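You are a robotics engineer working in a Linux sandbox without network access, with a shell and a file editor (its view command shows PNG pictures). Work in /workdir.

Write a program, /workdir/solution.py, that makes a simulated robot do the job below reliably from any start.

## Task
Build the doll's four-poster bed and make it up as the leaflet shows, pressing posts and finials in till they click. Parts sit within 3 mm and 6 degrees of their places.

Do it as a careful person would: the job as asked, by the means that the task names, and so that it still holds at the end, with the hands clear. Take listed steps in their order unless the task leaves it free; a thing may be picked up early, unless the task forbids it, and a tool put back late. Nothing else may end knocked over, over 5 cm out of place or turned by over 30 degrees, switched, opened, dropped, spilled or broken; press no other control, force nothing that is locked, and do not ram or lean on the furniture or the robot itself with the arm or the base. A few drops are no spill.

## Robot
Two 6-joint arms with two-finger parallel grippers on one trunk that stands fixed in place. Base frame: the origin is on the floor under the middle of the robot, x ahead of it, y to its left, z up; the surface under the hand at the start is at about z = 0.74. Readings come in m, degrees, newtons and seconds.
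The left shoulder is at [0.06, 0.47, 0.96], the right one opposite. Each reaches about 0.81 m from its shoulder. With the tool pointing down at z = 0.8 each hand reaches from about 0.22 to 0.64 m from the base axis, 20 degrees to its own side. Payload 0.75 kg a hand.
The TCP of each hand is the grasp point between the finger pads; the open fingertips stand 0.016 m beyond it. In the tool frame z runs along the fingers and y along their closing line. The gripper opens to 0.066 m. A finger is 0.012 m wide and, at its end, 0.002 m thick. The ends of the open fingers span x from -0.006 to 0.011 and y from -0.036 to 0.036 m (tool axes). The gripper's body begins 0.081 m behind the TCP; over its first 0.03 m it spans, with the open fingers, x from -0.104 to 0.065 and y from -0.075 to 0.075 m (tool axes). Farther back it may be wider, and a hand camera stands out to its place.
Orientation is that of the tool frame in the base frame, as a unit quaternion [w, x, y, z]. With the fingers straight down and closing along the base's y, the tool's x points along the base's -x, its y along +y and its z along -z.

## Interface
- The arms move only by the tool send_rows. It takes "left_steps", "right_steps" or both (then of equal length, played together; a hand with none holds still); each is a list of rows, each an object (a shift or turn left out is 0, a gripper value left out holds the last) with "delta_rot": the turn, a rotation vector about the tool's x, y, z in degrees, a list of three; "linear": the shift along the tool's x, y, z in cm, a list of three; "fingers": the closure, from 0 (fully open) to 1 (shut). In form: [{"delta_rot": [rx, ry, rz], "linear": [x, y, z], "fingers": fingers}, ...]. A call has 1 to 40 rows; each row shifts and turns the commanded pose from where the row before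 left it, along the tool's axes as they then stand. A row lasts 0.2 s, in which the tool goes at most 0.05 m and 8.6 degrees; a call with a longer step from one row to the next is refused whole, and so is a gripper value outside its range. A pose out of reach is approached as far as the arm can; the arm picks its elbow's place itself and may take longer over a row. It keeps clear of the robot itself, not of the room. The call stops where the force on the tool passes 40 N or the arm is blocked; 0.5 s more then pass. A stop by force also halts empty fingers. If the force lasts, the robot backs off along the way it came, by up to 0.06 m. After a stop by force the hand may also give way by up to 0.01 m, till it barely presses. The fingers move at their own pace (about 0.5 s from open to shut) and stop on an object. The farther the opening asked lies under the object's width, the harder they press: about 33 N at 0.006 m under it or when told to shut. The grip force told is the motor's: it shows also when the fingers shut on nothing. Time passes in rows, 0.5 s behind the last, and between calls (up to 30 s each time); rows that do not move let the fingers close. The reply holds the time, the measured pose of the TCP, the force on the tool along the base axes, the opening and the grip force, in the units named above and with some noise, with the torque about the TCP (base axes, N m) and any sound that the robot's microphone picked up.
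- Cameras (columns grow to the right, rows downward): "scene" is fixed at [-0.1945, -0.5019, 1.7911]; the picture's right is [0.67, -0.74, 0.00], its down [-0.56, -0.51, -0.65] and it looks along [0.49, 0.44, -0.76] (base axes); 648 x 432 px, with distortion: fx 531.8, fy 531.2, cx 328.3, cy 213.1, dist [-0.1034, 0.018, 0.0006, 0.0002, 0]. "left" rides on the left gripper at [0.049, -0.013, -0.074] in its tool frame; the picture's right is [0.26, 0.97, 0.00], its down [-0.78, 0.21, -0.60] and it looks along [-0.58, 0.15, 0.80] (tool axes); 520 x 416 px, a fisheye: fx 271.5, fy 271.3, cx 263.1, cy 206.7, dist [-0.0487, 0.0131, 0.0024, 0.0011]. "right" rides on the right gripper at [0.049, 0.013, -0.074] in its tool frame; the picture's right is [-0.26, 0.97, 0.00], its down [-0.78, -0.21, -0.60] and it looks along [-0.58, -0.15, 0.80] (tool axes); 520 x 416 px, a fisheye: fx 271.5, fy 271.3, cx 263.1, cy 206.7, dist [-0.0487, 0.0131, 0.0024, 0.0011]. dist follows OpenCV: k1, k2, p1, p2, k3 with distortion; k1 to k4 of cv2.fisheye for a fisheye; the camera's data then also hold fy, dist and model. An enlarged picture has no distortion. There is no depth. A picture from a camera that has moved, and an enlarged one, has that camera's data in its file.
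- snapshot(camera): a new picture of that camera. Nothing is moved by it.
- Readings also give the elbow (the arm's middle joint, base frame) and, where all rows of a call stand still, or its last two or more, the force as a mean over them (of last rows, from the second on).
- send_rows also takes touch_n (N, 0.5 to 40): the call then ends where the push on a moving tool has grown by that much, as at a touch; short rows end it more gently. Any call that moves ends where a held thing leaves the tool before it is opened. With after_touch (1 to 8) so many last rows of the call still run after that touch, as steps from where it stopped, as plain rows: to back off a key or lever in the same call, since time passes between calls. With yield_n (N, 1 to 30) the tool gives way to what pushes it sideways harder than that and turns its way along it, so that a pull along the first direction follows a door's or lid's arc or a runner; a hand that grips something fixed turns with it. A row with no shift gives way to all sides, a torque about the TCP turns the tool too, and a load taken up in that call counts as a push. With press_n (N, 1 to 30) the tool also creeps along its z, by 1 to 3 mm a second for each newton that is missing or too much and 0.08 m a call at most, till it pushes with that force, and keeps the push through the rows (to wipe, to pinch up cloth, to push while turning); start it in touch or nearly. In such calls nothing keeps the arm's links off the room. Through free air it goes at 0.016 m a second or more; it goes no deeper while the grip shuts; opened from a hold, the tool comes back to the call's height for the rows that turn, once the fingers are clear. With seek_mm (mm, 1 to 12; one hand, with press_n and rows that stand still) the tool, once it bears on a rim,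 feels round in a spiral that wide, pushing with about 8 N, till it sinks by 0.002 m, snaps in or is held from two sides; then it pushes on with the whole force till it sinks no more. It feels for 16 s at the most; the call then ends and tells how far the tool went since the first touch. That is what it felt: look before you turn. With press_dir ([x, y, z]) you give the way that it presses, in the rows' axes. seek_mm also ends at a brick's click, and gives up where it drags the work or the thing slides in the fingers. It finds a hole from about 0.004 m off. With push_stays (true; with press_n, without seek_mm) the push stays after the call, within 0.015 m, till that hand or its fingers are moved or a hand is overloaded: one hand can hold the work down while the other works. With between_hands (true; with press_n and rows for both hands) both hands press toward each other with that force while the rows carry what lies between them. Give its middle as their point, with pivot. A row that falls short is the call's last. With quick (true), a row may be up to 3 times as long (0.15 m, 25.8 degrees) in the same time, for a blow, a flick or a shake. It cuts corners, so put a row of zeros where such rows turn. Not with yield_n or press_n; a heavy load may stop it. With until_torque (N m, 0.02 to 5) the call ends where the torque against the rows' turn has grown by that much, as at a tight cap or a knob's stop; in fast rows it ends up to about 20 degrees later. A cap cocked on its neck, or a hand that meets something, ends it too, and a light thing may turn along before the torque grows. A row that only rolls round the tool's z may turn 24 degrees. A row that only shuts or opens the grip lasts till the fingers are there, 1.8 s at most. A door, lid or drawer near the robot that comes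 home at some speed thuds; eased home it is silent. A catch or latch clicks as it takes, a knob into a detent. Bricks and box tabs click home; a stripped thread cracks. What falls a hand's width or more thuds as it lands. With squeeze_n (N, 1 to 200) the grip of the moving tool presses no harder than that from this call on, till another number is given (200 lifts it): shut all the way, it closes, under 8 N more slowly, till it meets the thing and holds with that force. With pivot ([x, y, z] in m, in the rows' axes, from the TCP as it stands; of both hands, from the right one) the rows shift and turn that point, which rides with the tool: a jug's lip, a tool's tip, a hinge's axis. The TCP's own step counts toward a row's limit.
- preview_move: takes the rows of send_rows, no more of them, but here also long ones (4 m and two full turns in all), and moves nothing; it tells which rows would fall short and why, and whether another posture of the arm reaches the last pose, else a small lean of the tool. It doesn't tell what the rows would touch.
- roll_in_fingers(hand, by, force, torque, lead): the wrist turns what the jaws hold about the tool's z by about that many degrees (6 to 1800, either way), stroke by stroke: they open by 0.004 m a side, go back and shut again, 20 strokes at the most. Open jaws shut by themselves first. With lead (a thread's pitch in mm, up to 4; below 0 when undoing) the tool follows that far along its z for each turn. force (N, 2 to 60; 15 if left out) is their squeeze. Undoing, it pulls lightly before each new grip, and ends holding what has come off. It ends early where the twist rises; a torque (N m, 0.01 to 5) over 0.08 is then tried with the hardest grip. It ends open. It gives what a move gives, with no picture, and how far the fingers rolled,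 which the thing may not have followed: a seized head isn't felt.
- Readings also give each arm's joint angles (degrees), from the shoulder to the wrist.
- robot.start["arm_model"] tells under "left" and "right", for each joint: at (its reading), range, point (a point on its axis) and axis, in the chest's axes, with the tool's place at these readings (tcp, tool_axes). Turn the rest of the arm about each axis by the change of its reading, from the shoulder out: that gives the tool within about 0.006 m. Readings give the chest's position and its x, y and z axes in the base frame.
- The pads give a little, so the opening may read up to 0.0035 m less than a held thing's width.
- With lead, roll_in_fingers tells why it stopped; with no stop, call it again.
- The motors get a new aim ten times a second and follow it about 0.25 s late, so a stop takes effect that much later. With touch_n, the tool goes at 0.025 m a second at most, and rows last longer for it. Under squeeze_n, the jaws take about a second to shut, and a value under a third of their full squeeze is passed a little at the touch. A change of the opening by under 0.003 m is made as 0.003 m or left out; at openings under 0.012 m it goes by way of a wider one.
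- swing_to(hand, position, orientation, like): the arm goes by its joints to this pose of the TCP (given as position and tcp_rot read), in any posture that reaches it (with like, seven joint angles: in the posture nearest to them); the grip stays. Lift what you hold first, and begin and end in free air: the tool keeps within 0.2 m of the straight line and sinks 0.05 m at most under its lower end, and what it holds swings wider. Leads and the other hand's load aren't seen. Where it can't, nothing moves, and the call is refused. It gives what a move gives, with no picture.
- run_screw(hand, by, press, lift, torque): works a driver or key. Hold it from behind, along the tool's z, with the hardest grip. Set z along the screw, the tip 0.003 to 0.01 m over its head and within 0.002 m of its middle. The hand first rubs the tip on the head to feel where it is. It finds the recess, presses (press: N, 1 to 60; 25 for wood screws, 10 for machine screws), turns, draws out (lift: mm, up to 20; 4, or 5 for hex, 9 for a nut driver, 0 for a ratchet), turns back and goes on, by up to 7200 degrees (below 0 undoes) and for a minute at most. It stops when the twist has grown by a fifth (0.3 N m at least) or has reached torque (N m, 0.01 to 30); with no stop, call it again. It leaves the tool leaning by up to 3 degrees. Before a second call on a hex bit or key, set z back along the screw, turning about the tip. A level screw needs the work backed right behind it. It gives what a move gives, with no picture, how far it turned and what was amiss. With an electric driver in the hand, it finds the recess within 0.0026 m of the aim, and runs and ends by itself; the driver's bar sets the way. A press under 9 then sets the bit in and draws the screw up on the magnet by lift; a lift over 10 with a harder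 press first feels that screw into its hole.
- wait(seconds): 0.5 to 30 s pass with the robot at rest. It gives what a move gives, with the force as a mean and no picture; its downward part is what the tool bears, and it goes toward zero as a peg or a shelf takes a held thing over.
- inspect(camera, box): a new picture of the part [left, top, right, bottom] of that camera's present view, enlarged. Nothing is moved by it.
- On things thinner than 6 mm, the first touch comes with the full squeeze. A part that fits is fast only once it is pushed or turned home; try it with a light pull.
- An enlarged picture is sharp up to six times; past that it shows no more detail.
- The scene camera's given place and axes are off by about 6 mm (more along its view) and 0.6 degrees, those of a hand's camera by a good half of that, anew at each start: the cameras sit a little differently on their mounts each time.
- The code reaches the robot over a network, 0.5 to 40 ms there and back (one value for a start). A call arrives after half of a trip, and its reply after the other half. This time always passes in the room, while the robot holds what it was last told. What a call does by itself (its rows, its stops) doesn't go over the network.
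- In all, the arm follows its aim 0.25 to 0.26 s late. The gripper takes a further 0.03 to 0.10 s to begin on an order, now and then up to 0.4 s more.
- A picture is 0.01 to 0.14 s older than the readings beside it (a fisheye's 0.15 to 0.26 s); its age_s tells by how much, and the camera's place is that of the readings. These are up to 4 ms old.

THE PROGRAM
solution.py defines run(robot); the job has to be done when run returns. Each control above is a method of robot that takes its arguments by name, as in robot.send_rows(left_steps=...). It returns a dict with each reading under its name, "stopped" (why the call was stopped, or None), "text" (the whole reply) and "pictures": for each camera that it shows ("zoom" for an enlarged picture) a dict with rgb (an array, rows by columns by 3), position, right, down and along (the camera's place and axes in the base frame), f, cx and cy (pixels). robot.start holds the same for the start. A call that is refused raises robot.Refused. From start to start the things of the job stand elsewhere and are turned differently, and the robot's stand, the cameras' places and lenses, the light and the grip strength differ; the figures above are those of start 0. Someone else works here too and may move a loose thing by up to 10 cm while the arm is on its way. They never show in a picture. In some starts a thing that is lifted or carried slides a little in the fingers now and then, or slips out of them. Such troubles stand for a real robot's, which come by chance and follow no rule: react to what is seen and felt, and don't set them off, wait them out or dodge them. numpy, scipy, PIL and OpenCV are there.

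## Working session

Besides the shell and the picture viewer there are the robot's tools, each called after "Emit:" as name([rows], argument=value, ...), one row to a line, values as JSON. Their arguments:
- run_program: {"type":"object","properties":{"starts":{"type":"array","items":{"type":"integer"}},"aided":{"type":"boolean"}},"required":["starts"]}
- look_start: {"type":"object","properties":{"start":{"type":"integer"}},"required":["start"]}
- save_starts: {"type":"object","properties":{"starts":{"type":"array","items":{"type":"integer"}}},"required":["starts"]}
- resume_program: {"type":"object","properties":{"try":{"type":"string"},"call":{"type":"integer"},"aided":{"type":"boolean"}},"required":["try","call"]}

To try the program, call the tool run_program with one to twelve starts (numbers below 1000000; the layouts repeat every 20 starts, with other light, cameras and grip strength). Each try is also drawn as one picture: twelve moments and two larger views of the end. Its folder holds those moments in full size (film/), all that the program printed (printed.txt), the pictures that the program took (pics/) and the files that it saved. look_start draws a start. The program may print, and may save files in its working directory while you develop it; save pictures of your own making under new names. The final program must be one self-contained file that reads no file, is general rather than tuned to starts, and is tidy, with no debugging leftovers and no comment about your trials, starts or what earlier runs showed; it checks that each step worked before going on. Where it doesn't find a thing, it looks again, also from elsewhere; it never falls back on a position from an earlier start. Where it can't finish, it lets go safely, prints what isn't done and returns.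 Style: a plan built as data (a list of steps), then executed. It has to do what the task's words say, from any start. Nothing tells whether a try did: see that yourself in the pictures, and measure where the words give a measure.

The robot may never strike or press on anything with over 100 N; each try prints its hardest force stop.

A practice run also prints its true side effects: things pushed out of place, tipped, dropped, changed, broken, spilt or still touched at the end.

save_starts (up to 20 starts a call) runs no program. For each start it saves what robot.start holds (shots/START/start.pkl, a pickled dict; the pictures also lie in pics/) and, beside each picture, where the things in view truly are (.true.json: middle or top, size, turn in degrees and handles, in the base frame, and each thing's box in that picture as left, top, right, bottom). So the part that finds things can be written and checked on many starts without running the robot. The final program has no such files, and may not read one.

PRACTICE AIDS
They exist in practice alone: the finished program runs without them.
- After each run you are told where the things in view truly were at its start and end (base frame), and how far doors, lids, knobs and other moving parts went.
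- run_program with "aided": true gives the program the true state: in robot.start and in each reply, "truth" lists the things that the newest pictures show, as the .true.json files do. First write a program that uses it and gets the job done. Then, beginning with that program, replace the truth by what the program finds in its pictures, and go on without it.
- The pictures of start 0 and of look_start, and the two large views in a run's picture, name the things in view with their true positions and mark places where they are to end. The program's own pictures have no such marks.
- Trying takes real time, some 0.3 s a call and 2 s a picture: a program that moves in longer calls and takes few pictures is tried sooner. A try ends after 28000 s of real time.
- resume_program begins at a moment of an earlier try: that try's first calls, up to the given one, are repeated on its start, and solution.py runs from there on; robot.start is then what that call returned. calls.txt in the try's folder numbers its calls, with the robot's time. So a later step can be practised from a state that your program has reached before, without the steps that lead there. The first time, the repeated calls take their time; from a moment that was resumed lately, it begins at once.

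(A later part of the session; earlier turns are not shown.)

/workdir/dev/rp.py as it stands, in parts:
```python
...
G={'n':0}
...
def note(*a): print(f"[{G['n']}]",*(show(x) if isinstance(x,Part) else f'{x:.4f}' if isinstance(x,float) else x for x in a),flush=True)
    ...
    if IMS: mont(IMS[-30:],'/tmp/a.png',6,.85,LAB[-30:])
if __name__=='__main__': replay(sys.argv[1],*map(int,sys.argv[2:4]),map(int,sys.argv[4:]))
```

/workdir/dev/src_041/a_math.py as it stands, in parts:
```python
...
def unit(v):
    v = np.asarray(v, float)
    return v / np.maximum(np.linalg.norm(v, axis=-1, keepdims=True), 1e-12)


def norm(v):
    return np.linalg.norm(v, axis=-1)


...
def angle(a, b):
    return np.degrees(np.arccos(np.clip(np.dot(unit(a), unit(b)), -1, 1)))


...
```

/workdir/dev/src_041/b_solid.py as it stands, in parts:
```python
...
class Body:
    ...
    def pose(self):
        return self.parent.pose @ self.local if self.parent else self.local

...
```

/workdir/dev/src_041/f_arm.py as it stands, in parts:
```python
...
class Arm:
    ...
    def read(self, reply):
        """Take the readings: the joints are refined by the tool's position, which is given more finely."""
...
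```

```bash
cd /workdir && export OMP_NUM_THREADS=1 OPENBLAS_NUM_THREADS=1; cat dev/pv.py; sed -n 1,400p src/g_find.py
```

```text
# pv.py RUN lo hi [cols] [size]: the pictures that a try took
import sys,glob,cv2,os,re
sys.path.insert(0,'/workdir/dev'); from mont import mont
run,lo,hi=sys.argv[1],int(sys.argv[2]),int(sys.argv[3]); cols=int(sys.argv[4]) if len(sys.argv)>4 else 6; S=int(sys.argv[5]) if len(sys.argv)>5 else 300
ims=[];lab=[]
for f in sorted(glob.glob(f'/workdir/runs/{run}/pics/*.png'),key=lambda f:int(os.path.basename(f).split('_')[0])):
    n=int(os.path.basename(f).split('_')[0])
    if lo<=n<=hi:
        im=cv2.imread(f)[...,::-1]; k=S/max(im.shape[:2]); ims.append(cv2.resize(im,None,fx=k,fy=k,interpolation=cv2.INTER_AREA)); lab.append(os.path.basename(f)[:-4])
mont(ims,'/tmp/a.png',cols,1,lab); print(len(ims))


# ---------------------------------------------------------------- finding things whose place is not known
CELL = 1.6 * MM
SPAN = np.array([way for way in itertools.product((-1, 0, 1), repeat=3) if np.abs(way).sum() == 2])
GROUNDS, TELLING = ("mat", "table", "brink"), ("mahogany", "panel", "brass")
SURE, PLAIN, CLEAR, SEEN, LIKELY, GLIMPSED = 0.85, 0.6, 0.48, 0.35, 0.25, 0.15
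ROUGHLY, CLOSELY = (4, 3, 2, 1.2, 0.7, 0.4), (1.3, 0.7, 0.35, 0.2)


def edge_field(image):
    """Each edge's strength, pointing at twice its angle, so that its two ways agree."""
    dx, dy = (cv2.Sobel(image, cv2.CV_32F, *order, scale=1 / 8).reshape(*image.shape[:2], -1) for order in ((1, 0), (0, 1)))
    return np.stack([(dx * dx - dy * dy).sum(-1), (2 * dx * dy).sum(-1)], -1)


def stripe_field(brightness):
    """From 0 to 1: where a picture is finely striped."""
    ripple = cv2.medianBlur(np.abs(brightness - cv2.GaussianBlur(brightness, (0, 0), 1.2)), 5)
    return 1 - 1 / (1 + (ndimage.grey_opening(ripple, 9) / 0.012) ** 4)


class Overhead:
    """A square of a picture, laid flat at the height of its centre; `ground` is what should show in it, where that counts."""

    def __init__(self, view, bodies, centre, half):
        self.eye, self.centre, self.cells = view.origin, centre, int(half / CELL)
        steps = np.arange(-self.cells, self.cells + 1) * CELL
        points = self.centre + np.stack([*np.meshgrid(steps, steps), np.zeros((len(steps),) * 2)], -1)
        view = view.reduced(1.5 * norm(self.centre - self.eye) / CELL / view.f[0])
        pixels = view.project(points)
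        self.tone = view.tone(view.colour(pixels)).astype(np.float32)
        rays = unit(points[::2, ::2] - self.eye).reshape(-1, 3)
        depth, material, _, _ = cast(bodies, self.eye, rays)
        above = self.eye[2] + depth * rays[:, 2] - centre[2]
        material[~((-35 * MM < above) & (above < 6 * MM) if centre[2] else np.isin(material, GROUNDS))] = ""
        self.ground = material.reshape(self.cells + 1, -1).repeat(2, 0).repeat(2, 1)[:-1, :-1]
        self.free = view.shows(pixels) & ndimage.binary_erosion(self.ground != "", border_value=1)
        field = edge_field(self.tone * np.float32([2, 1.5, 1]))
        self.edges = field / (norm(field) + 0.06 ** 2)[..., None]
        self.striped = stripe_field(self.tone[..., 2])

    def looks_like(self, material):
        grain = {"ticking": self.striped, "linen": 1 - self.striped, "mat": 1 - self.striped, "table": 1 - self.striped}
        return likeness(self.tone, material) * grain.get(material, 1)

    def draw(self, solids, pose, reach, value):
        """A picture of this size round the middle, with each solid filled with its value."""
        image = np.zeros((2 * reach + 1,) * 2, np.uint8)
        for solid in sorted(solids, key=lambda solid: apply(pose, solid.points)[:, 2].max()):
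            points = apply(pose, solid.points)
            flat = self.eye + (points - self.eye) * ((self.eye - self.centre)[2] / (self.eye[2] - points[:, 2:]))
            cells = (flat - self.centre)[:, :2] / CELL + reach
            cv2.fillConvexPoly(image, cv2.convexHull((16 * cells).astype(np.int32)), value(solid), shift=4)
        return image

    def blank(self, body):
        self.free &= cv2.dilate(self.draw(body.solids, body.pose, self.cells, lambda solid: 1), np.ones((3, 3))) == 0

    def search(self, solids, rest, yaws, count):
        """The likeliest poses of these solids, lying as in `rest` and turned by any of the yaws, with their scores."""
        corners = apply(rest, np.concatenate([solid.points for solid in solids]))
        solids = [solid for solid in solids if solid.material not in ("hole", "band")]
        middle = (corners.min(0) + corners.max(0)) / 2

        def pose_at(spot, yaw):
            return frame(spot + (self.eye - spot) * middle[2] / (self.eye - spot)[2], turn(Z, yaw)) @ shifted(rest, -middle)

        materials = sorted({solid.material for solid in solids})
        areas = {name: self.ground == name for name in set(self.ground[self.free])}
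        ground = sum(area * self.looks_like("table" if name == "brink" else name) for name, area in areas.items())
        inner = sum(ndimage.binary_erosion(self.free & area, iterations=2) for area in areas.values())
        maps = [cv2.GaussianBlur((self.edges[..., k] * inner).astype(np.float32), (0, 0), 1.2) for k in (0, 1)]
        for material in materials:
            telling = self.free & ~ndimage.binary_dilation(self.ground == material)
            maps.append(((self.looks_like(material) - 0.5 * ground) * telling).astype(np.float32))
        reach, scores = int(1.2 * norm(corners - middle).max() / CELL) + 4, []
        for yaw in yaws:
            stencil = self.draw(solids, pose_at(self.centre, yaw), reach, lambda solid: materials.index(solid.material) + 1)
            shape = (stencil > 0).astype(np.float32)
            rim = cv2.dilate(shape, np.ones((7, 7))) - cv2.dilate(shape, np.ones((3, 3)))
            edges = edge_field(cv2.GaussianBlur(shape, (0, 0), 0.8))
            kernels = [1.5 * edges[..., k] / norm(edges).sum() for k in (0, 1)]
            kernels += [(own / max(own.sum(), 1) - 0.6 * rim / rim.sum()) / len(materials)
                        for own in (stencil == k + 1 for k in range(len(materials)))]
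            scores.append(sum(cv2.filter2D(a, -1, b.astype(np.float32), borderType=cv2.BORDER_CONSTANT)
                              for a, b in zip(maps, kernels)))
        best, turned_by = np.max(scores, 0), np.argmax(scores, 0)
        ridges = np.max([ndimage.grey_opening(best, line) for line in ((1, 2 * reach), (2 * reach, 1))], 0)
        relief = best - 0.8 * np.maximum(ridges, 0)
        peaks = np.argwhere(relief == ndimage.maximum_filter(relief, max(reach // 2, 9)))
        peaks = peaks[np.argsort(-relief[tuple(peaks.T)])[:count]]
        return [(best[i, j], pose_at(self.centre + CELL * np.array([j - self.cells, i - self.cells, 0]), yaws[turned_by[i, j]]))
                for i, j in peaks]


AWAY, SPECK = frame([0, 0, -1]), box(*[(-0.1, 0.1)] * 3, "")


class Part(Body):
    """A piece of the kit. `doubt` is the covariance of its local pose, `merit` how well it was last seen."""

    def __init__(self, kind, pose=AWAY, merit=0):
        super().__init__(SHAPES[kind], pose)
        self.kind, self.doubt, self.merit, self.placed = kind, spread(1, 1), merit, False
        self.home, self.trace, self.begun = pose, None, False
        self.corners = np.concatenate([solid.points for solid in self.solids])
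        self.middle = (self.corners.min(0) + self.corners.max(0)) / 2

    def lose(self):
        """Give up the part's pose, and keep only the spot on the board over which it was."""
        self.trace = self.centre * [1, 1, 0]
        self.local, self.merit = AWAY, 0

    @property
    def centre(self):
        return apply(self.pose, self.middle)

    @property
    def marks(self):
        """A dozen points that span the part."""
        return apply(self.pose, self.corners[np.unique((self.corners @ SPAN.T).argmax(0))])

    @property
    def carried(self):
        return self.parent is not None and not self.placed

    def unsure(self, mm, degrees):
        """A covariance for the part's pose, from how far it may be shifted, and turned about its middle or the grip."""
        pivot = PADS - self.local[:3, 3] if self.carried else self.local[:3, :3] @ self.middle
        lever = np.eye(6)
        lever[:3, 3:] = np.cross(np.eye(3), pivot)
        return lever @ spread(mm, degrees) @ lever.T


def shown(view, bodies, part):
    """Points spread over where the part should show in the picture: their colours, rays and the part's materials there."""
    pixels = view.project(apply(part.pose, part.corners))
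    grid = np.stack(np.meshgrid(*np.linspace(pixels.min(0), pixels.max(0), 24).T), -1).reshape(-1, 2)
    _, material, _, owner = cast(bodies + view.blinds, view.origin, view.rays(grid))
    own = view.shows(grid) & (owner == bodies.index(part))
    return view.colour(grid[None])[0, own], view.rays(grid[own]), material[own]


def colour_match(view, bodies, part):
    """How well the picture's colours fit the part where it should show, and on how many points."""
    rgb, _, material = shown(view, bodies, part)
    return sum(likeness(view.tone(rgb[material == name]), name).sum() for name in set(material)), len(rgb)


def stripes(view, bodies, mattress):
    """On how many points where the mattress's top should show the picture is striped or glaring, and of how many."""
    spots = apply(mattress.pose, np.array(list(itertools.product(range(-22, 23, 4), range(-54, 55, 9), [18]))) * MM)
    owner = cast(bodies + view.blinds, view.origin, unit(spots - view.origin))[3]
    own = view.shows(view.project(spots)) & (owner == bodies.index(mattress))
    rgb = view.colour(view.project(spots[:, None] + np.arange(-3, 4)[:, None] * MM * mattress.pose[:3, 0]))
    striped = (norm(np.diff(tones(rgb), axis=1).std(1)) > 0.04) | (rgb.mean((1, 2)) > 235)
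    return (striped & own).sum(), own.sum()


def merit(views, bodies, part, counts):
    """From 0 to 1: how well the pictures bear out that the part is there. The mattress's stripes easily pass for its edges."""
    hits, total = counts[part]
    match, points = np.sum([colour_match(view, bodies, part) for view in views], 0)
    striped, top = np.sum([stripes(view, bodies, part) for view in views], 0) + 5 if part.kind == "mattress" else (1, 1)
    return hits / (total + 3) * (0.5 + 0.5 * match / (points + 1)) * (striped / top) ** 3


def novelty(views, others, part):
    """The share of a part's dark wood and brass that shows in the pictures where nothing else would explain its hue."""
    new, total = 0, 1
    for view in views:
        rgb, rays, material = shown(view, [*others, part], part)
        hue, behind, telling = view.hue(rgb), cast(others, view.origin, rays)[1], np.isin(material, TELLING)
        new, total = new + (telling & explained(hue, material) & ~explained(hue, behind)).sum(), total + telling.sum()
    return new / total


def plainness(view, pillow):
    """From 0 to 1: how free of any pattern the picture is where the pillow's top should show."""
    top = np.stack(np.meshgrid(np.arange(-16, 16, 0.5), np.arange(-8, 8, 0.5), 12), -1)[:, :, 0] * MM
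    tone = view.tone(view.colour(view.project(apply(pillow.pose, top)))).astype(np.float32)
    ripple = norm(cv2.GaussianBlur(tone, (0, 0), 1) - cv2.GaussianBlur(tone, (0, 0), 3))
    return 1 / (1 + (np.median(ripple) / 0.016) ** 4)


def evenness(views, bodies, part):
    """The share of a part's edges that show, across the level direction where it is least against that where it is most."""
    found, total, ways = 0.5, 1, np.array([turn(Z, yaw) @ X for yaw in range(0, 180, 15)])
    for view in (view.reduced(1350 / view.f[0]) for view in views):
        points, pixels, normals, materials, _ = outline(view, bodies, [part], 4)
        if len(points):
            offset, sure = find_edges(view, pixels, normals, materials, 7)
            facing = (unit(edge_shifts(view, points, pixels, normals)) @ ways.T) ** 2
            found, total = found + facing[(np.abs(offset) < 2.5) & (sure > 0.12)].sum(0), total + facing.sum(0)
    return np.min(found / total) / np.max(found / total)


def plausibility(views, others, part):
    """From 0 to 1; it counts against a pose if the part is sunk in the ground or in something else, or if, with no hand
    on it, it hangs in the air, shows no ends, or could be mistaken for what lies behind it.
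    """
    weight = 1 / (1 + max(-GROUND.clearance([part], 0) - 2 * MM, 0) / (6 * MM))
    if part.carried:
        return weight
    supports = Obstacles(others)
    hanging = supports.clear([Body(part.solids, shifted(part.pose, -7 * MM * Z))], -0.7 * MM)
    buried = not supports.clear([Body([SPECK], frame(part.centre))], 0)
    weight *= min(evenness(views, [*others, part], part) / 0.4, 1) / (1 + hanging + 3 * buried)
    if part.kind == "pillow":
        return weight * np.mean([plainness(view, part) for view in views])
    return weight if part.kind in SOFT else weight * min(novelty(views, others, part) / 0.3, 1)


def best_fit(views, bodies, part, starts, reaches, to_beat=0):
    """Fit a part from each of several (pose, spread in mm, spread in degrees, weight); leave it at the best, and give its merit."""
    others, results = [body for body in bodies if body is not part], [(to_beat, part.local, part.doubt)]
    for part.local, mm, degrees, weight in starts:
        doubts, counts = fit(views, [*others, part], [part], {part: part.unsure(mm, degrees)}, reaches)
        seen = weight * merit(views, [*others, part], part, counts)
        if seen > max(result[0] for result in results):
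            results.append((seen * plausibility(views, others, part), part.local, doubts[part]))
    best, part.local, part.doubt = max(results, key=lambda result: result[0])
    return best


def tipped(part, pose, degrees):
    """The pose, and four more that are tipped about the part's middle."""
    middle = apply(pose, part.middle)
    return [frame(middle, turn(axis, degrees)) @ shifted(pose, -middle) for axis in (0 * X, X, -X, Y, -Y)]


def either_way(part, pose):
    """The pose and, if the part's ends differ, the same with the ends swapped."""
    swapped = pose @ frame(part.middle, turn(X, 180)) @ frame(-part.middle)
    return [pose, swapped] if KINDS[part.kind].lopsided else [pose]


@functools.cache
def skin(kind):
    """Points spread over the main stuff of a part, taken from its middle, and the normals there."""
    part, random, found = Part(kind, np.eye(4)), np.random.default_rng(0), []
    for eye in SPAN:
        rays = unit(part.middle + random.uniform(-0.6, 0.6, (3000, 3)) * np.ptp(part.corners, axis=0).max() - eye)
        depth, material, normal, _ = cast([part], eye, rays)
        hit = material == part.solids[0].material
        found += list(np.c_[eye + depth[hit, None] * rays[hit] - part.middle, normal[hit]])
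    return np.hsplit(random.permutation(found)[:200], 2)


def strangeness(view, others, part):
    """Maps of a picture: 1 where only the part explains the hue or stripes, -1 where it cannot; and how far off the rest is."""
    pixels = np.stack(np.meshgrid(*map(np.arange, view.size)), -1).reshape(-1, 2)
    depth, behind, _, _ = (a.reshape(*view.size[::-1], -1)[..., 0] for a in cast(others + view.blinds, view.origin, view.rays(pixels)))
    hue = view.hue(view.rgb)
    strange = np.where(explained(hue, part.solids[0].material), ~explained(hue, behind), -1)
    if part.kind == "mattress":
        strange = np.where(strange < 0, -1, 2 * stripe_field(tones(view.rgb)[..., 2]) - 1)
    return np.float32([strange, np.minimum(depth, 1)])


def silhouettes(views, others, part):
    """Poses round about the present one, turned in any way, in which the part best covers what shows of it."""
    (points, normals), random = skin(part.kind), np.random.default_rng(0)
    views = [view.reduced(norm(view.origin - part.centre) / (0.8 * MM) / view.f[0]) for view in views]
    maps = [strangeness(view, others, part) for view in views]

    def cover(pool):
        turns, total = Rotation.from_rotvec(pool[:, 3:]).inv().as_matrix(), 0
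        spots = pool[:, None, :3] + points @ turns
        for view, layers in zip(views, maps):
            pixels, sights = view.project(spots).astype(np.float32), spots - view.origin
            strange, depth = (cv2.remap(layer, pixels, None, cv2.INTER_LINEAR) for layer in layers)
            facing = np.maximum(-(normals @ turns * unit(sights)).sum(-1), 0)
            total += (facing * np.where(norm(sights) < depth + 2 * MM, strange, -0.3)).sum(1)
        return total

    pool = np.c_[part.centre + random.normal(0, 8 * MM, (1024, 3)), Rotation.random(1024, random).as_rotvec()]
    for size in np.geomspace(1, 0.25, 7):
        scores = cover(pool)
        for _ in range(4096 // len(pool)):
            trial = pool + random.normal(0, size * np.repeat([5 * MM, 0.25], 3), pool.shape) * random.random(pool.shape) ** 2
            new = cover(trial)
            pool[new > scores], scores = trial[new > scores], np.maximum(new, scores)
        pool = pool[np.argsort(-scores)[:len(pool) // 2]]
    return [nudged(np.eye(4), best) @ frame(-part.middle) for best in pool]


def ways_to_lie(part, pose, eye):
    """Starts for fitting a part that was seen about here: on the mat, on the table, leaning between them, or on the bed."""
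    middle, starts = apply(pose, part.middle), []
    axis = (np.abs(middle[:2]) - BOARD_HALF).argmax()
    outward, beyond = np.sign(middle) * np.eye(3)[axis], abs(middle[axis]) - BOARD_HALF[axis]
    lowered = (middle - eye) / (eye - middle)[2] * -TABLE_Z * MM
    for start in either_way(part, pose):
        extent = np.ptp(apply(start, part.corners) @ outward)
        if middle[2] > FLOOR_Z * MM:
            starts += [(pose, 5, 10, 0.9) for pose in tipped(part, start, 14)]
        if beyond < 15 * MM:
            starts.append((shifted(start, -max(beyond, 0) * outward), (5, 5, 0.3), (0.5, 0.5, 12), 1))
        if beyond + lowered @ outward > extent / 2 - 10 * MM:
            starts.append((shifted(start, lowered), (5, 5, 0.3), (0.5, 0.5, 12), 1))
        if -7 * MM < beyond < extent / 2 + 7 * MM:
            for tilt in np.degrees(np.array([1, 2]) * -TABLE_Z * MM / extent):
                leaning = frame(middle + 0.4 * lowered, turn(np.cross(Z, outward), min(tilt, 45))) @ shifted(start, -middle)
                starts.append((leaning, (5, 5, 2), 8, 0.95))
    return starts


def levelled(part):
    """The part's pose, laid as it would rest on the mat."""
    rest = KINDS[part.kind].rest
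    axis = 0 if abs(rest[2, 2]) > 0.5 else 2
    yaw = np.degrees(np.arctan2(part.pose[1, axis], part.pose[0, axis]))
    return frame(part.centre * [1, 1, 0], turn(Z, yaw)) @ shifted(rest, -apply(rest, part.middle) * [1, 1, 0])


def round_about(views, bodies, part, high):
    """Starts for fitting a part, from a search of each picture round where it was: on the mat, or as high as it was."""
    starts, spot = [], (part.centre - part.middle[2] * Z) * [1, 1, high]
    for view in views:
        overhead = Overhead(view, [body for body in bodies + view.blinds if body is not part], spot, 0.13)
        (_, pose), = overhead.search(part.solids, KINDS[part.kind].rest, KINDS[part.kind].yaws, 1)
        starts += ways_to_lie(part, pose, view.origin)
    return starts


def pin_down(views, bodies, part):
    """Fit a free part that is known roughly to close pictures of it, casting about more widely while it fits poorly; gives its merit."""
    high, reaches, seen = part.centre[2] > 12 * MM, (2, 1.2, 0.6, 0.3), 0
    lying = [] if high else ways_to_lie(part, levelled(part), part.centre + Z)
    likely = [(part.pose, (3, 3, 1), 3, 0.9 if lying else 1), *lying]
    further = likely + [(pose, 4, 8, 0.85) for pose in tipped(part, part.pose, 12)[1:]]
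    if part.kind in SOFT:
        seen = best_fit(views, bodies, part, likely + round_about(views, bodies, part, high), reaches)
        likely = [(shifted(part.pose, mm * MM * way), (3, 3, 1), 3, 0.9) for way in part.pose[:3, :2].T for mm in (-10, -5, 5, 10)]
    seen = best_fit(views, bodies, part, likely, reaches, seen)
    if seen < PLAIN:
        starts = [(shifted(pose, 6 * MM * way), *rest) for pose, *rest in further for way in (0 * X, X, -X, Y, -Y)]
        if part.kind not in ("quilt", "pillow"):
            starts += [(pose, 2, 5, 0.87) for guess in silhouettes(views, bodies, part) for pose in either_way(part, guess)]
        seen = best_fit(views, bodies, part, starts, reaches, seen)
    for draws in DRAWS[:24].reshape(3, -1, 6) * np.repeat([5 * MM, 0.12], 3):
        if high and seen < CLEAR:
            starts = [(nudged(pose @ frame(part.middle), draw) @ frame(-part.middle), 4, 8, 0.85)
                      for pose in either_way(part, part.pose) for draw in draws]
            seen = best_fit(views, bodies, part, starts, reaches, seen)
    heights = [np.sort(apply(pose, part.corners)[:, 2]) for pose in (part.pose, levelled(part))]
    if part.kind not in ROUND and np.abs(heights[0] - heights[1]).max() < 2.2 * MM:
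        part.local = levelled(part)
    part.local = shifted(part.local, max(-GROUND.clearance([part], 0), 0) * Z)
    part.doubt = part.doubt + part.unsure(0.7, 0.5)
    return seen


def blotches(view, others, part):
    """Poses of the part where a wide picture shows patches of its hue that nothing else explains, the largest first."""
    view, rest, poses = view.reduced(270 / view.f[0]), KINDS[part.kind].rest, []
    patches, _ = ndimage.label(ndimage.binary_opening(strangeness(view, others, part)[0] > 0, iterations=2))
    for number, size in collections.Counter(patches[patches > 0]).most_common():
        ray = view.rays(np.argwhere(patches == number).mean(0, keepdims=True)[:, ::-1])
        (depth,), (material,), _, _ = cast(others, view.origin, ray)
        if size * MM ** 2 > 0.12 * np.sort(np.ptp(part.corners, axis=0))[1:].prod() and material not in ("", "black", "brink"):
            poses.append(shifted(rest, view.origin + (depth - 8 * MM) * ray[0] - apply(rest, part.middle)))
    return poses


def detect(view, overhead, bodies, kind, count, least):
    """Up to so many parts of this kind that a picture shows with at least that merit, the likeliest first."""
    found = []
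    for score, pose in overhead.search(SHAPES[kind], KINDS[kind].rest, KINDS[kind].yaws, count + 1):
        if score > 0.15 + 1.5 * least:
            part = Part(kind)
            part.merit = score * best_fit([view], bodies, part, ways_to_lie(part, pose, view.origin), (1.5, 1, 0.6, 0.35))
            found.append(part)
    return sorted((part for part in found if part.merit > least), key=lambda part: -part.merit)[:count]
```

```bash
cd /workdir && export OMP_NUM_THREADS=1 OPENBLAS_NUM_THREADS=1; python3 dev/pv.py 041_start161 215 275 6 300; cp /tmp/a.png /tmp/a161.png; python3 dev/pv.py 041_start171 255 320 6 300; cp /tmp/a.png /tmp/a171.png
```

```text
16
22
```

View /tmp/a161.png

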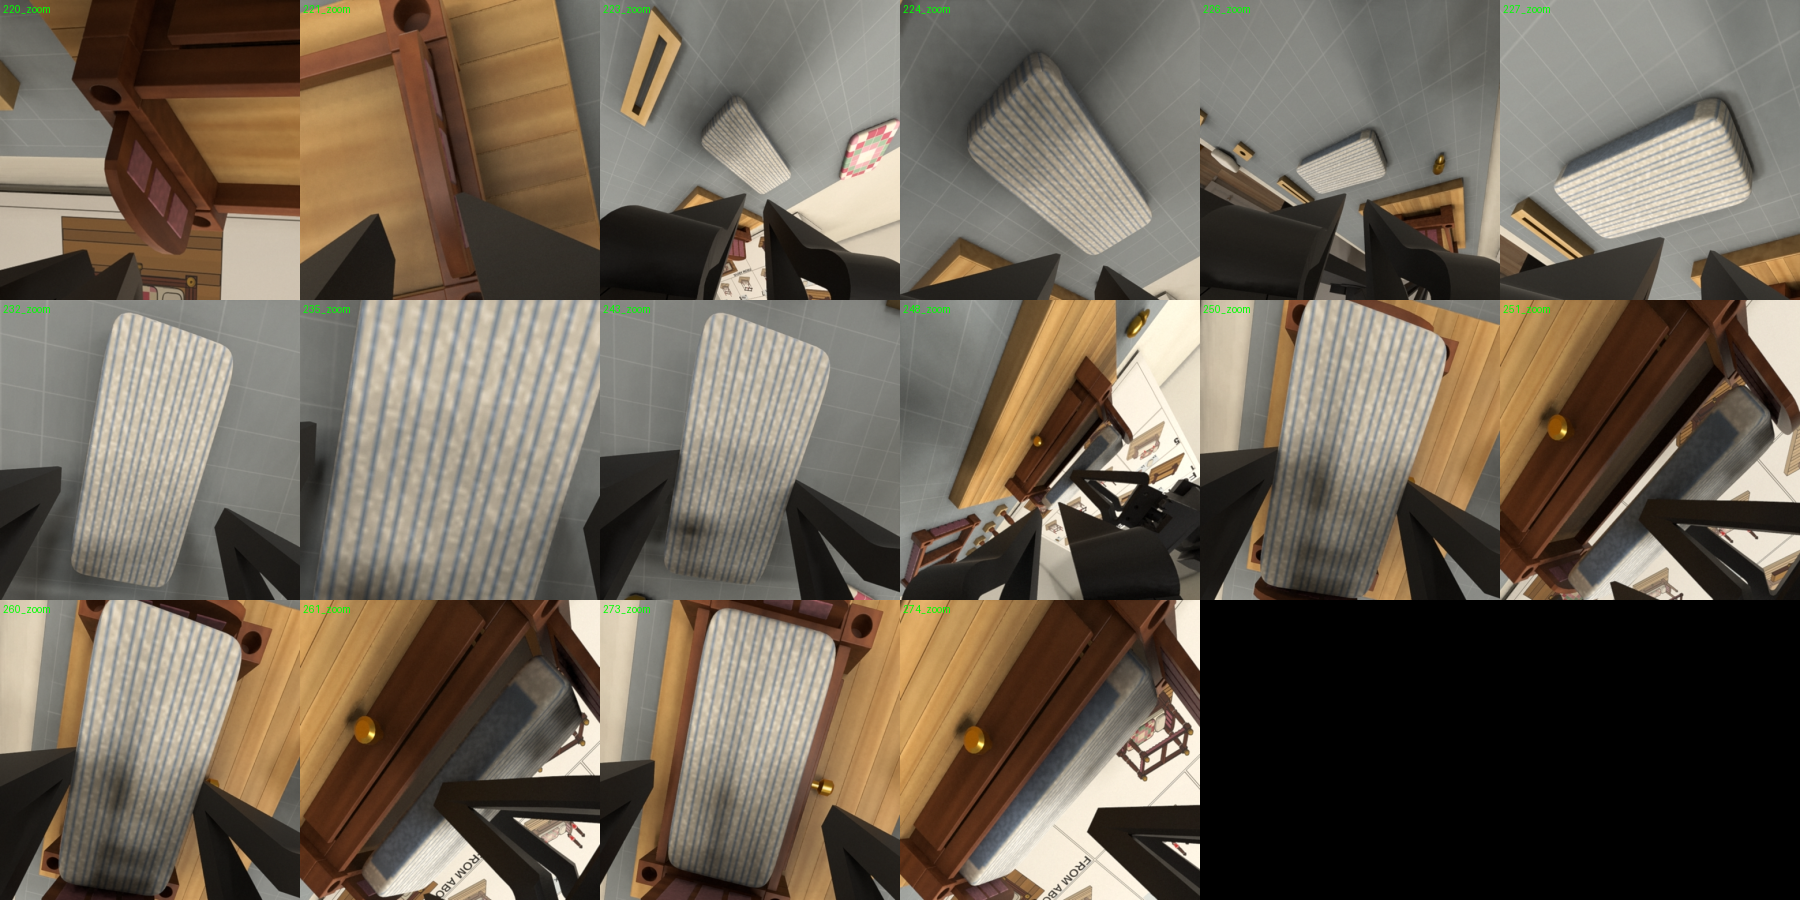

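View /tmp/a171.png

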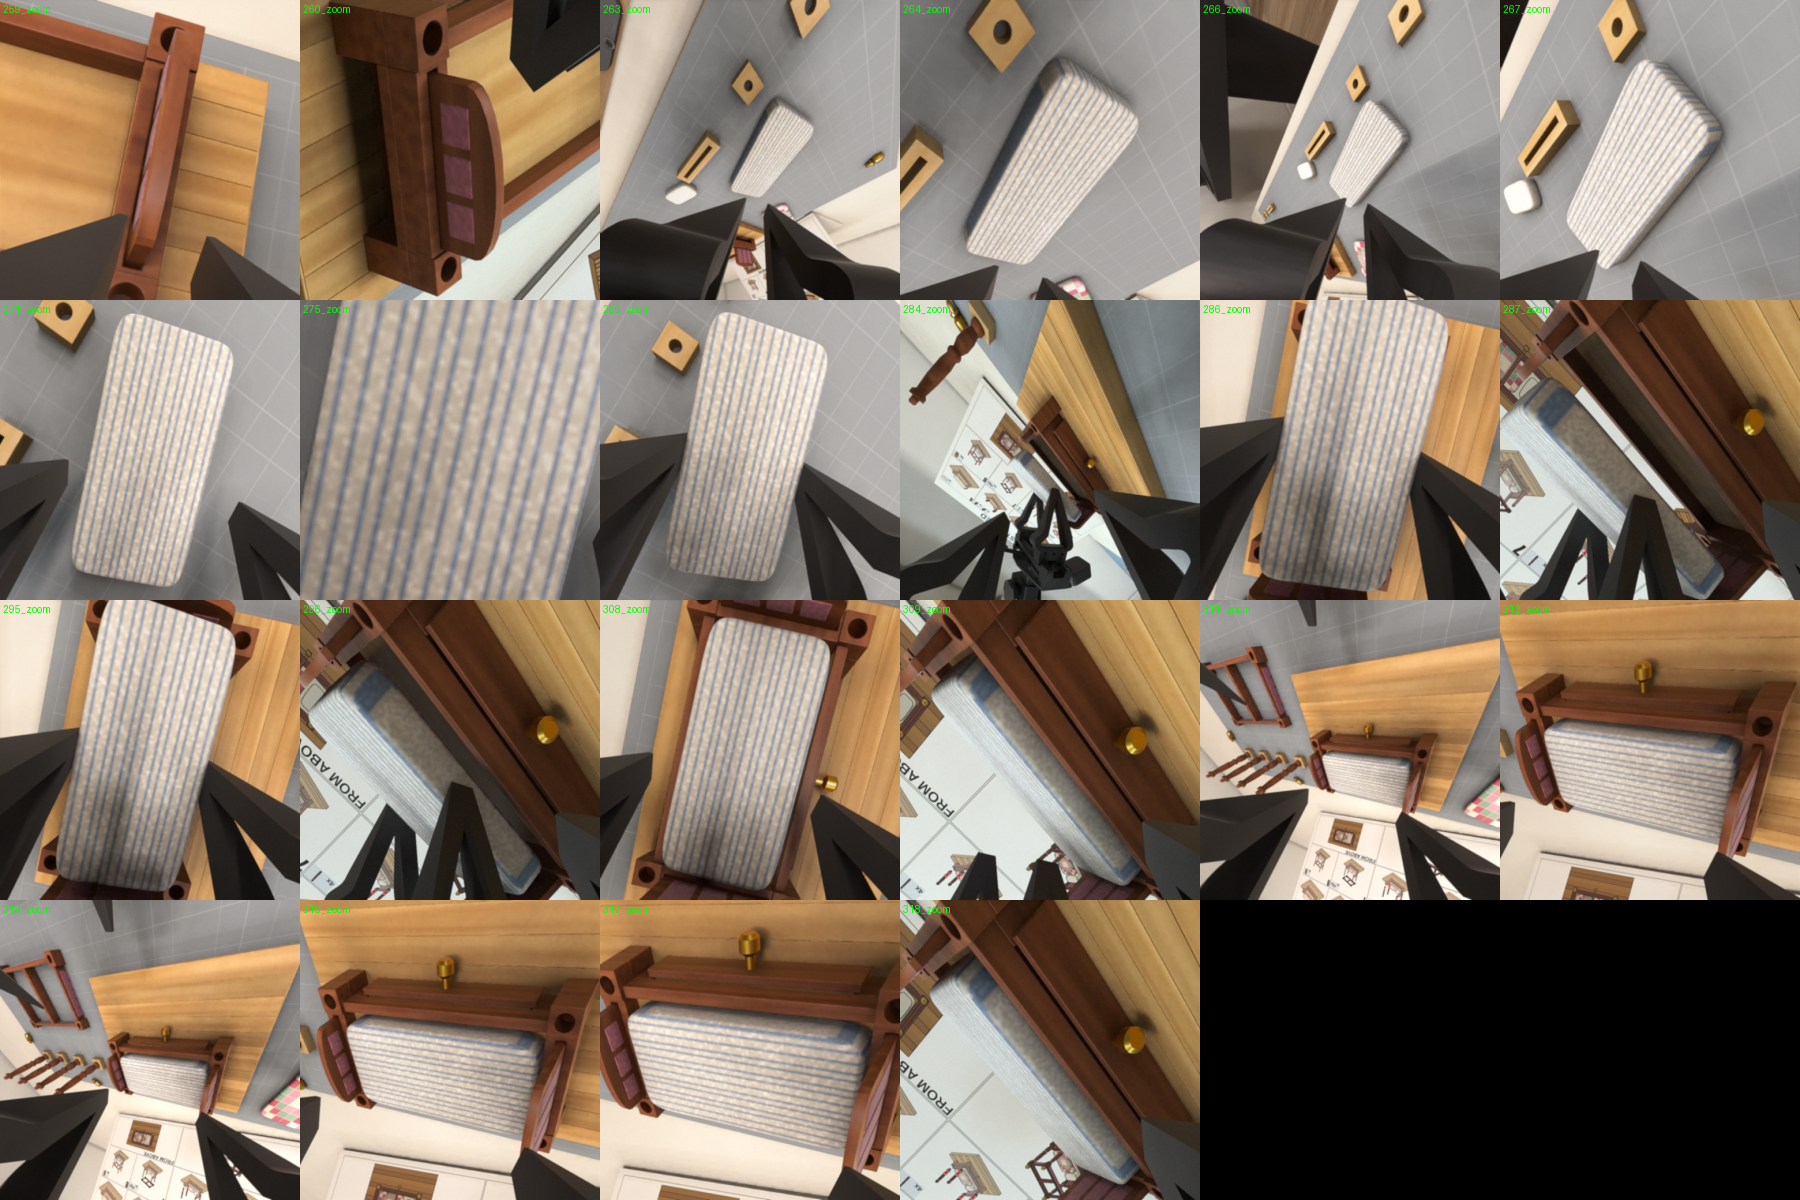

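```bash
cd /workdir && export OMP_NUM_THREADS=1 OPENBLAS_NUM_THREADS=1; cat > /tmp/r1.py <<'E'
import sys
sys.argv=['x']+sys.argv[1:]
src=open('/workdir/dev/rp.py').read().replace("if __name__=='__main__':","""
_s=stripes
def stripes(view,bodies,m):
    r=_s(view,bodies,m)
    if G['n']>=G['from']:
        d=view.origin-m.centre
        note('      stripes',tuple(map(int,r)),'dist',float(norm(d)),'slant',float(angle(d,m.pose[:3,2])), 'across',float(norm(np.cross(unit(d),m.pose[:3,0]))))
    return r
if 1:""")
exec(src)
E
(timeout 550 python3 /tmp/r1.py 041_start161 232 280 > /tmp/o161.txt 2>&1 &) ; timeout 550 python3 /tmp/r1.py 041_start171 272 320 > /tmp/o171.txt 2>&1; sleep 5; grep -E "stripes|check|align" /tmp/o161.txt | tail -40 | cut -c1-170; echo; grep -E "stripes|check|align" /tmp/o171.txt | tail -12 | cut -c1-170; grep -n "check" /tmp/o171.txt | cut -c1-170
```

```text
[98] check 0.8794 [ 0.1 -0.3  0.1] [-0.   0.3  0. ] trundle@[63.5 -0.3 26.4] yaw0.1 tilt0.3 bed@[54.  0. 25.] yaw0.1 tilt0.0
[131] align 0.6674 [-0.2  0.1  1.5] [-0.4 -0.1 -0.2] changed [-0.2  0.1  1.5] [-0.4 -0.1 -0.2] headboard@[74.9 68.3 80.7] yaw89.8 tilt0.4 bed@[54.2  0.1 25. ] yaw0.0 tilt
[137] align 0.6015 [-0.5 -0.  -8.3] [-0.1 -0.  -0.2] changed [-0.5 -0.  -8.3] [-0.1 -0.  -0.2] headboard@[74.6 68.1 70.9] yaw89.8 tilt0.1 bed@[54.1  0.1 25. ] yaw0.0 tilt
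[144] align 0.0793 [-10.5  -1.2  20.3] [-0.2 -0.1 -0.5] changed [-10.5  -1.2  20.3] [-0.2 -0.1 -0.5] headboard@[64.6 66.9 99.5] yaw89.5 tilt0.2 bed@[54.1  0.1 25. ] yaw-0

[100] check 0.8763 [-0.2 -0.5  0.1] [-0.   0.2 -0.1] trundle@[63.5 -0.2 26.4] yaw-0.1 tilt0.2 bed@[54.2  0.3 25. ] yaw0.1 tilt0.0
[140] align 0.7144 [-0.4 -1.9  0.5] [-0.1 -0.6 -0.2] changed [-0.4 -1.9  0.5] [-0.1 -0.6 -0.2] headboard@[74.3 66.3 79.7] yaw90.0 tilt0.6 bed@[54.1  0.1 25. ] yaw0.2 tilt
[161] align 0.6225 [ 0.8 -0.2  0.6] [-0.3  0.2  0.1] changed [ 0.8 -0.2  0.6] [-0.3  0.2  0.1] headboard@[75.9 68.3 79.8] yaw90.2 tilt0.3 bed@[54.2  0.3 25. ] yaw0.1 tilt
    self.align(arm, place, depth + 2 * MM, marks, size, within)
  File "/workdir/src/k_job.py", line 35, in align
24:[100] check 0.8763 [-0.2 -0.5  0.1] [-0.   0.2 -0.1] trundle@[63.5 -0.2 26.4] yaw-0.1 tilt0.2 bed@[54.2  0.3 25. ] yaw0.1 tilt0.0
```

```bash
cd /workdir && cat src/j_work.py
```

```text
# ---------------------------------------------------------------- taking and leaving parts
TILES = [np.array([x, y * side, 0]) for side in (1, -1) for x, y in [(0.09, 0.12), (-0.1, 0.1), (-0.1, 0.32), (0.09, 0.32)]]
LEVELS = np.array([0, FLOOR_Z, 46, 64]) * MM  # the mat, the plate, the bed's frame, the bedding
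LOOSE = ("trundle", "canopy", "quilt", "mattress", "pillow", "finial", "finial", "finial", "finial")
GENTLY, FIRMLY = 6, 200
# Within these leeways a part needs only to be pushed home.
LEEWAYS = {"trundle": ((150, 6, 7), 8), "post": ((9, 9, 12), 8), "finial": ((4, 4, 7), 12)}
# A slot, or the rails, keep these parts near enough to their places once they are down in them.
CONFINED = {"headboard": ((3, 5, 3.5), 8), "footboard": ((3, 5, 3.5), 8), "mattress": ((4.5, 4.5, 2.8), 7)}
ATTEMPTS = 10


def at(x, y, z, yaw=0):
    return frame(np.array([x, y, z]) * MM, turn(Z, yaw))


def apart(part, A, B):
    """How far two poses of a part lie apart, in mm and degrees; a round one's turn about its axis does not count."""
    turned_by = angle(A[:3, 2], B[:3, 2]) if part.kind in ROUND else np.degrees(norm(gap(A, B)[3:]))
    return norm(apply(A, part.middle) - apply(B, part.middle)) / MM, turned_by


def endings(kind, place):
    """The poses in which a part may be let go, with their costs.

    The trundle is left with its nose just under the bed; a soft part may still lean on its near edge,
    and the mattress hangs a little above the deck, as the fingers must keep over the rails.
    """
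    if kind == "trundle":
        return [(shifted(place, -56 * MM * place[:3, 0]), 0)]
    if kind not in SOFT:
        return [(pose, 0) for pose in alike(kind, place)]
    edge, poses = apply(place, SHAPES[kind][0].points[:, 0].min() * X), []
    for pose, tilt in itertools.product(alike(kind, place), range(0, 29, 4)):
        lift = 2.5 + tilt / 6 if kind == "mattress" else 1
        poses.append((frame(edge + lift * MM * Z, turn(place[:3, 1], -tilt)) @ shifted(pose, -edge), tilt / 10))
    return poses


class Hands(Room):
    setbacks = 0

    def persist(self, action, *arguments, attempts=ATTEMPTS):
        """Carry out an action, going at it anew after each trouble; tells whether it is done."""
        for arm in self.arms:
            arm.shunned, arm.clicked = [], False
        for self.setbacks in range(attempts):
            try:
                action(*arguments)
                return True
            except Trouble as trouble:
                print(f"Trouble: {trouble}.")
                note("TROUBLE", str(trouble))
                for arm in self.arms:
                    arm.shunned += [] if arm.goal is None else [arm.goal]
                self.shove(1.5)
                self.withdraw()
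        return False

    def survey(self):
        """Get to know the arms and the cameras, and look over the whole board; tells whether both arms can work."""
        loose = [Part(kind) for kind in LOOSE]
        self.parts = [*(Part("post", at(x, y, 0), 1) for x, y in POST_HOLDERS),
                      *(Part(kind, at(x, y, 0), 1) for kind, (x, y) in PANEL_HOLDERS.items()), *loose]
        if not all(self.persist(arm.follow, [PARKED]) for arm in self.arms):
            return False
        for arm in self.arms:
            if not self.persist(self.calibrate, arm):
                return False
            for tile in TILES:
                if tile[1] * arm.side > 0:
                    self.persist(self.scan, tile, [part for part in loose if part.merit < SURE], attempts=2)
            self.persist(self.park, arm)
        return True

    def examine(self, part, first=True):
        """Look at a part that lies or stands free, from two sides, and find just how it lies; tells whether it is there."""
        arm, centre, marks, views = self.arm_for(part.centre), part.centre, part.marks, []
        for _ in range(2):
            self.close_in(arm, marks, 48, across=centre - views[0].origin if views else None)
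            views.append(self.take(arm, arm.close_up(marks, 25)).held_still(arm.bodies))
        part.merit = pin_down(views, self.things(), part)
        note("examined", float(part.merit), part)
        if first and GLIMPSED < part.merit < PLAIN and norm(part.centre - centre) > 8 * MM:
            return self.examine(part, False)
        return part.merit > SEEN

    def sightings(self, part, place):
        """Poses in which a lost part may lie: where it came from or was going, then what shows round there and all over the board.

        Faint finds wait till the whole board has been seen; then it is looked over from other sides.
        """
        spots, phantoms = [*TILES, BED_X * MM * X], []
        if part.trace is not None:
            yield from (pose for pose in (part.home, self.bed.pose @ place) if norm((apply(pose, part.middle) - part.trace)[:2]) < 15 * MM)
            spots = [part.trace, *sorted(spots, key=lambda spot: norm(spot - part.trace))]
        for bearing in (None, Y, -Y):
            finds = [Part(part.kind) for _ in spots]
            for spot, found in zip(spots, finds):
                levels = LEVELS if norm(spot - self.bed.centre) < 0.2 else LEVELS[:1]
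                view = self.scan(spot, [found], 0.1, levels, phantoms, bearing=bearing)
                strange = [] if part.kind in SOFT else blotches(view, self.bodies() + phantoms, part)[:1]
                for pose in [found.pose, *strange] if found.merit > 0.3 else strange:
                    phantoms.append(Part(part.kind, pose))
                    yield pose
            for found in sorted((found for found in finds if 0 < found.merit <= 0.3), key=lambda found: -found.merit)[:3]:
                yield found.pose

    def find(self, part, place):
        """Make sure of a part where it was last seen, or else search for it."""
        if part.merit:
            if self.examine(part):
                return
            part.lose()
        for part.local in self.sightings(part, place):
            if self.examine(part):
                return
            part.local, part.merit = AWAY, 0
        raise Trouble(f"the {part.kind} is nowhere to be seen")

    def take_up(self, part, way):
        arm, grip = way.arm, inv(way.start) @ way.take
        part.local = part.home = way.start
        arm.grip(room_to_open(arm, way.take, way.width, self.obstacles(part)))
        self.travel(arm, arm.offsets.joints(way.take @ frame(-STAND_OFF * Z)), [arm.offsets.joints(way.take)])
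        around = apply(way.take, PADS) + 0.03 * np.r_[np.eye(3), -np.eye(3)]
        for back, marks in ((14 * MM, np.r_[around, part.marks]), (0, around)):
            seen = self.look([arm], marks, part)
            note("seen", seen, part)
            if seen < (LIKELY if back and not self.setbacks else GLIMPSED):
                raise Trouble(f"the {part.kind} is not where it was")
            arm.move(part.pose @ grip @ frame(-back * Z))
        miss = arm.settle(part.pose @ grip, TIP, 0.02, 1.0 * MM, tries=3)
        arm.grip(0, GENTLY if part.kind in SOFT else FIRMLY)
        note("gripped", miss, arm.opening, way.width)
        if not max(way.width - 5 * MM, 0.3 * way.width) < arm.opening < way.width + 3 * MM:
            raise Trouble(f"the {part.kind} is not in the fingers")
        part.local, part.parent = inv(arm.pose) @ part.pose, arm.tool
        part.local = shifted(part.local, -apply(part.local @ grip, PADS)[1] * Y)
        arm.held, arm.hold, arm.hold_opening = part, part.local, arm.opening
        arm.trusted, arm.clicked = True, False
        if part.kind == "trundle":
            self.draw_out(arm)
        arm.rise(25 * MM)
        self.look_in_hand([arm], part.marks)

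    def draw_out(self, arm):
        """Draw the held trundle back till none of it is under the bed."""
        bed = inv(self.bed.pose)
        under = apply(bed @ arm.held.pose, arm.held.corners)[:, 0].max() - (BED_X - 47) * MM
        if under > 0 and (np.abs(apply(bed, arm.held.centre) / MM - [0, 0, FLOOR_Z + 9]) < [BED_X, 70, 8]).all():
            self.bring(arm, shifted(arm.held.pose, MM * Z - under * self.bed.pose[:3, 0]))

    def look_in_hand(self, arms, marks):
        """See how the part lies in the first arm's fingers, where it may have slid.

        One that has slid, and a finial, which is easily caught askew, is trusted only if it shows clearly.
        """
        arm, part = arms[0], arms[0].held
        part.doubt = part.unsure((1.5, 0.4, 1.5), (3, 6, 1.5))
        slides = [frame(PADS + slide, turn(Y, degrees)) @ shifted(part.local, -PADS)
                  for slide in 6 * MM * np.array([0 * X, X, -X, Z]) for degrees in (0, -14, 14, -30, 30)]
        seen = self.look(arms, marks, part, ROUGHLY[1:], slides)
        note("in hand", seen, part, self.bed)
        off, turned_by = apart(part, arm.hold, part.local)
        slid = off > 5 or turned_by > 8
        if seen < (CLEAR if (slid or part.kind == "finial") and self.setbacks < 4 else GLIMPSED):
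            part.local, arm.trusted = arm.hold, False
            raise Trouble(f"the {part.kind} does not show well in the fingers")
        if slid:
            arm.hold = part.local
            raise Trouble(f"the {part.kind} has slid in the fingers")

    def hover(self, arm, pose, then):
        """Carry the held part to this pose, on its way to that one."""
        tool = inv(arm.held.local)
        self.travel(arm, arm.offsets.joints(pose @ tool), [arm.offsets.joints(then @ tool)])

    def bring(self, arm, pose, step=4 * MM):
        """Move the held part straight to this pose; it may touch things on the way."""
        arm.move(pose @ inv(arm.held.local), step, free=False)
        note("brought", fmt(gap(pose, arm.held.pose)), force(arm))

    def watch(self, arm, marks, beside):
        """Bring the other arm's camera to see these points, from another side than the camera of the arm `beside` does."""
        self.close_in(arm.other, marks, 35, across=marks.mean(0) - beside.camera.pose[:3, 3], alone=True)

    def let_go(self, arm):
        """Open the fingers and draw them back."""
        opening = arm.opening + 6 * MM
        if arm.held:
            part = arm.release()
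            part.doubt = part.unsure(2, 3)
            opening = room_to_open(arm, shifted(arm.pose, MM * Z), arm.opening, self.obstacles(part)) or opening
        arm.grip(opening)
        arm.move(arm.pose @ frame(-STAND_OFF * Z), free=False)

    def nudge(self, part, way, outcome):
        """Push a part along the mat with the shut fingertips."""
        arm = way.arm
        arm.grip(0)
        self.travel(arm, arm.offsets.joints(way.take @ frame(-STAND_OFF * Z)), [arm.offsets.joints(way.leave)])
        if self.look([arm], part.marks, part) < GLIMPSED:
            raise Trouble(f"the {part.kind} is not where it was")
        arm.move(way.take)
        arm.settle(way.take, TIP, 0.01, 1.0 * MM, tries=2)
        arm.move(way.leave, 3 * MM, free=False)
        part.local = outcome
        part.lose()
        arm.move(shifted(way.leave, 0.02 * Z - 4 * MM * way.goal[:3, 0]) @ frame(-STAND_OFF * Z), free=False)

    def set_down(self, arm, pose):
        self.hover(arm, shifted(pose, 15 * MM * Z), pose)
        with contextlib.suppress(Trouble):
            self.look_in_hand([arm], arm.held.marks)
        if arm.held:
            self.bring(arm, shifted(pose, -0.5 * MM * Z))
            self.let_go(arm)

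    def put_aside(self, arm):
        """Lay the held part on the bare mat, as flat as the present grip allows."""
        part, goals = arm.held, []
        for (pose, cost), tilt in itertools.product(lay_bys(self, part), range(-75, 76, 15)):
            middle = apply(pose, part.middle)
            pose = frame(middle, turn(pose[:3, 1], tilt)) @ shifted(pose, -middle)
            pose = shifted(pose, -apply(pose, part.corners)[:, 2].min() * Z)
            goals += [(pose @ frame(R=turn(Z, spin)), cost + abs(tilt) / 15) for spin in KINDS[part.kind].spins]
        way = leaving(self, arm, goals)
        if way is None:
            raise Trouble(f"there is no room to put the {part.kind} down")
        part.home = way.goal
        self.set_down(arm, way.goal)
        if part.merit:
            part.lose()

    def sits(self, part, place, leeway=None):
        """Whether a part lies at its place on the bed, within a leeway along the three axes (mm) and of turn (degrees).

        If none is given, it is a narrow one that widens with each setback, towards what the leaflet allows.
        """
        goal = self.bed.pose @ self.nearest(part, place)
        near = min(2 + 0.3 * self.setbacks, 2.9)
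        mm, degrees = leeway or CONFINED.get(part.kind, ((near, near, 3.5), 2 * near))
        return norm((part.centre - apply(goal, part.middle)) / mm) < MM and apart(part, goal, part.pose)[1] < degrees

    def nearest(self, part, place):
        """Of the ways in which a part can lie at its place, the one that it is turned least from."""
        return min(alike(part.kind, place), key=lambda pose: apart(part, self.bed.pose @ pose, part.pose)[1])

    def fetch(self, part, place):
        """Take up a part so that it can go to this place on the bed, unless it is there already.

        Gives the arm, and the pose on the bed in which that is to let it go.
        """
        for arm in self.arms:
            if arm.held:
                way = arm.trusted and self.setbacks % 3 and leaving(self, arm, endings(part.kind, self.bed.pose @ place))
                if way:
                    return arm, inv(self.bed.pose) @ way.goal
                self.put_aside(arm)
        for _ in range(4):
            self.find(part, place)
            if self.sits(part, place, LEEWAYS.get(part.kind)):
                return None
            way, final = plan(self, part, endings(part.kind, self.bed.pose @ place))
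            push = nudging(self, part, way is None)
            if push:
                note("nudge", push[0].arm.hand, float(push[0].cost), fmt(gap(part.pose, push[1])), fmt(gap(push[0].take, push[0].leave)))
                self.nudge(part, *push)
                continue
            if way is None:
                raise Trouble(f"no grip brings the {part.kind} to its place")
            note("plan", way.arm.hand, float(way.cost), final, round(angle(way.take[:3, 2], -Z)), round(angle(way.leave[:3, 2], -Z)))
            ending = inv(self.bed.pose) @ way.goal
            self.take_up(part, way)
            if final:
                return way.arm, ending
            self.set_down(way.arm, way.goal)
        raise Trouble(f"the {part.kind} cannot be taken the right way")

    def withdraw(self):
        """Get the hands off whatever they may touch; a part that has clicked home is let go."""
        for arm in self.arms:
            with contextlib.suppress(Trouble):
                if not Obstacles(self.things()).clear(arm.figure(arm.q), 6 * MM):
                    arm.relax()
                    if arm.held and not arm.clicked:
                        arm.rise(20 * MM)
                    else:
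                        self.let_go(arm)
```

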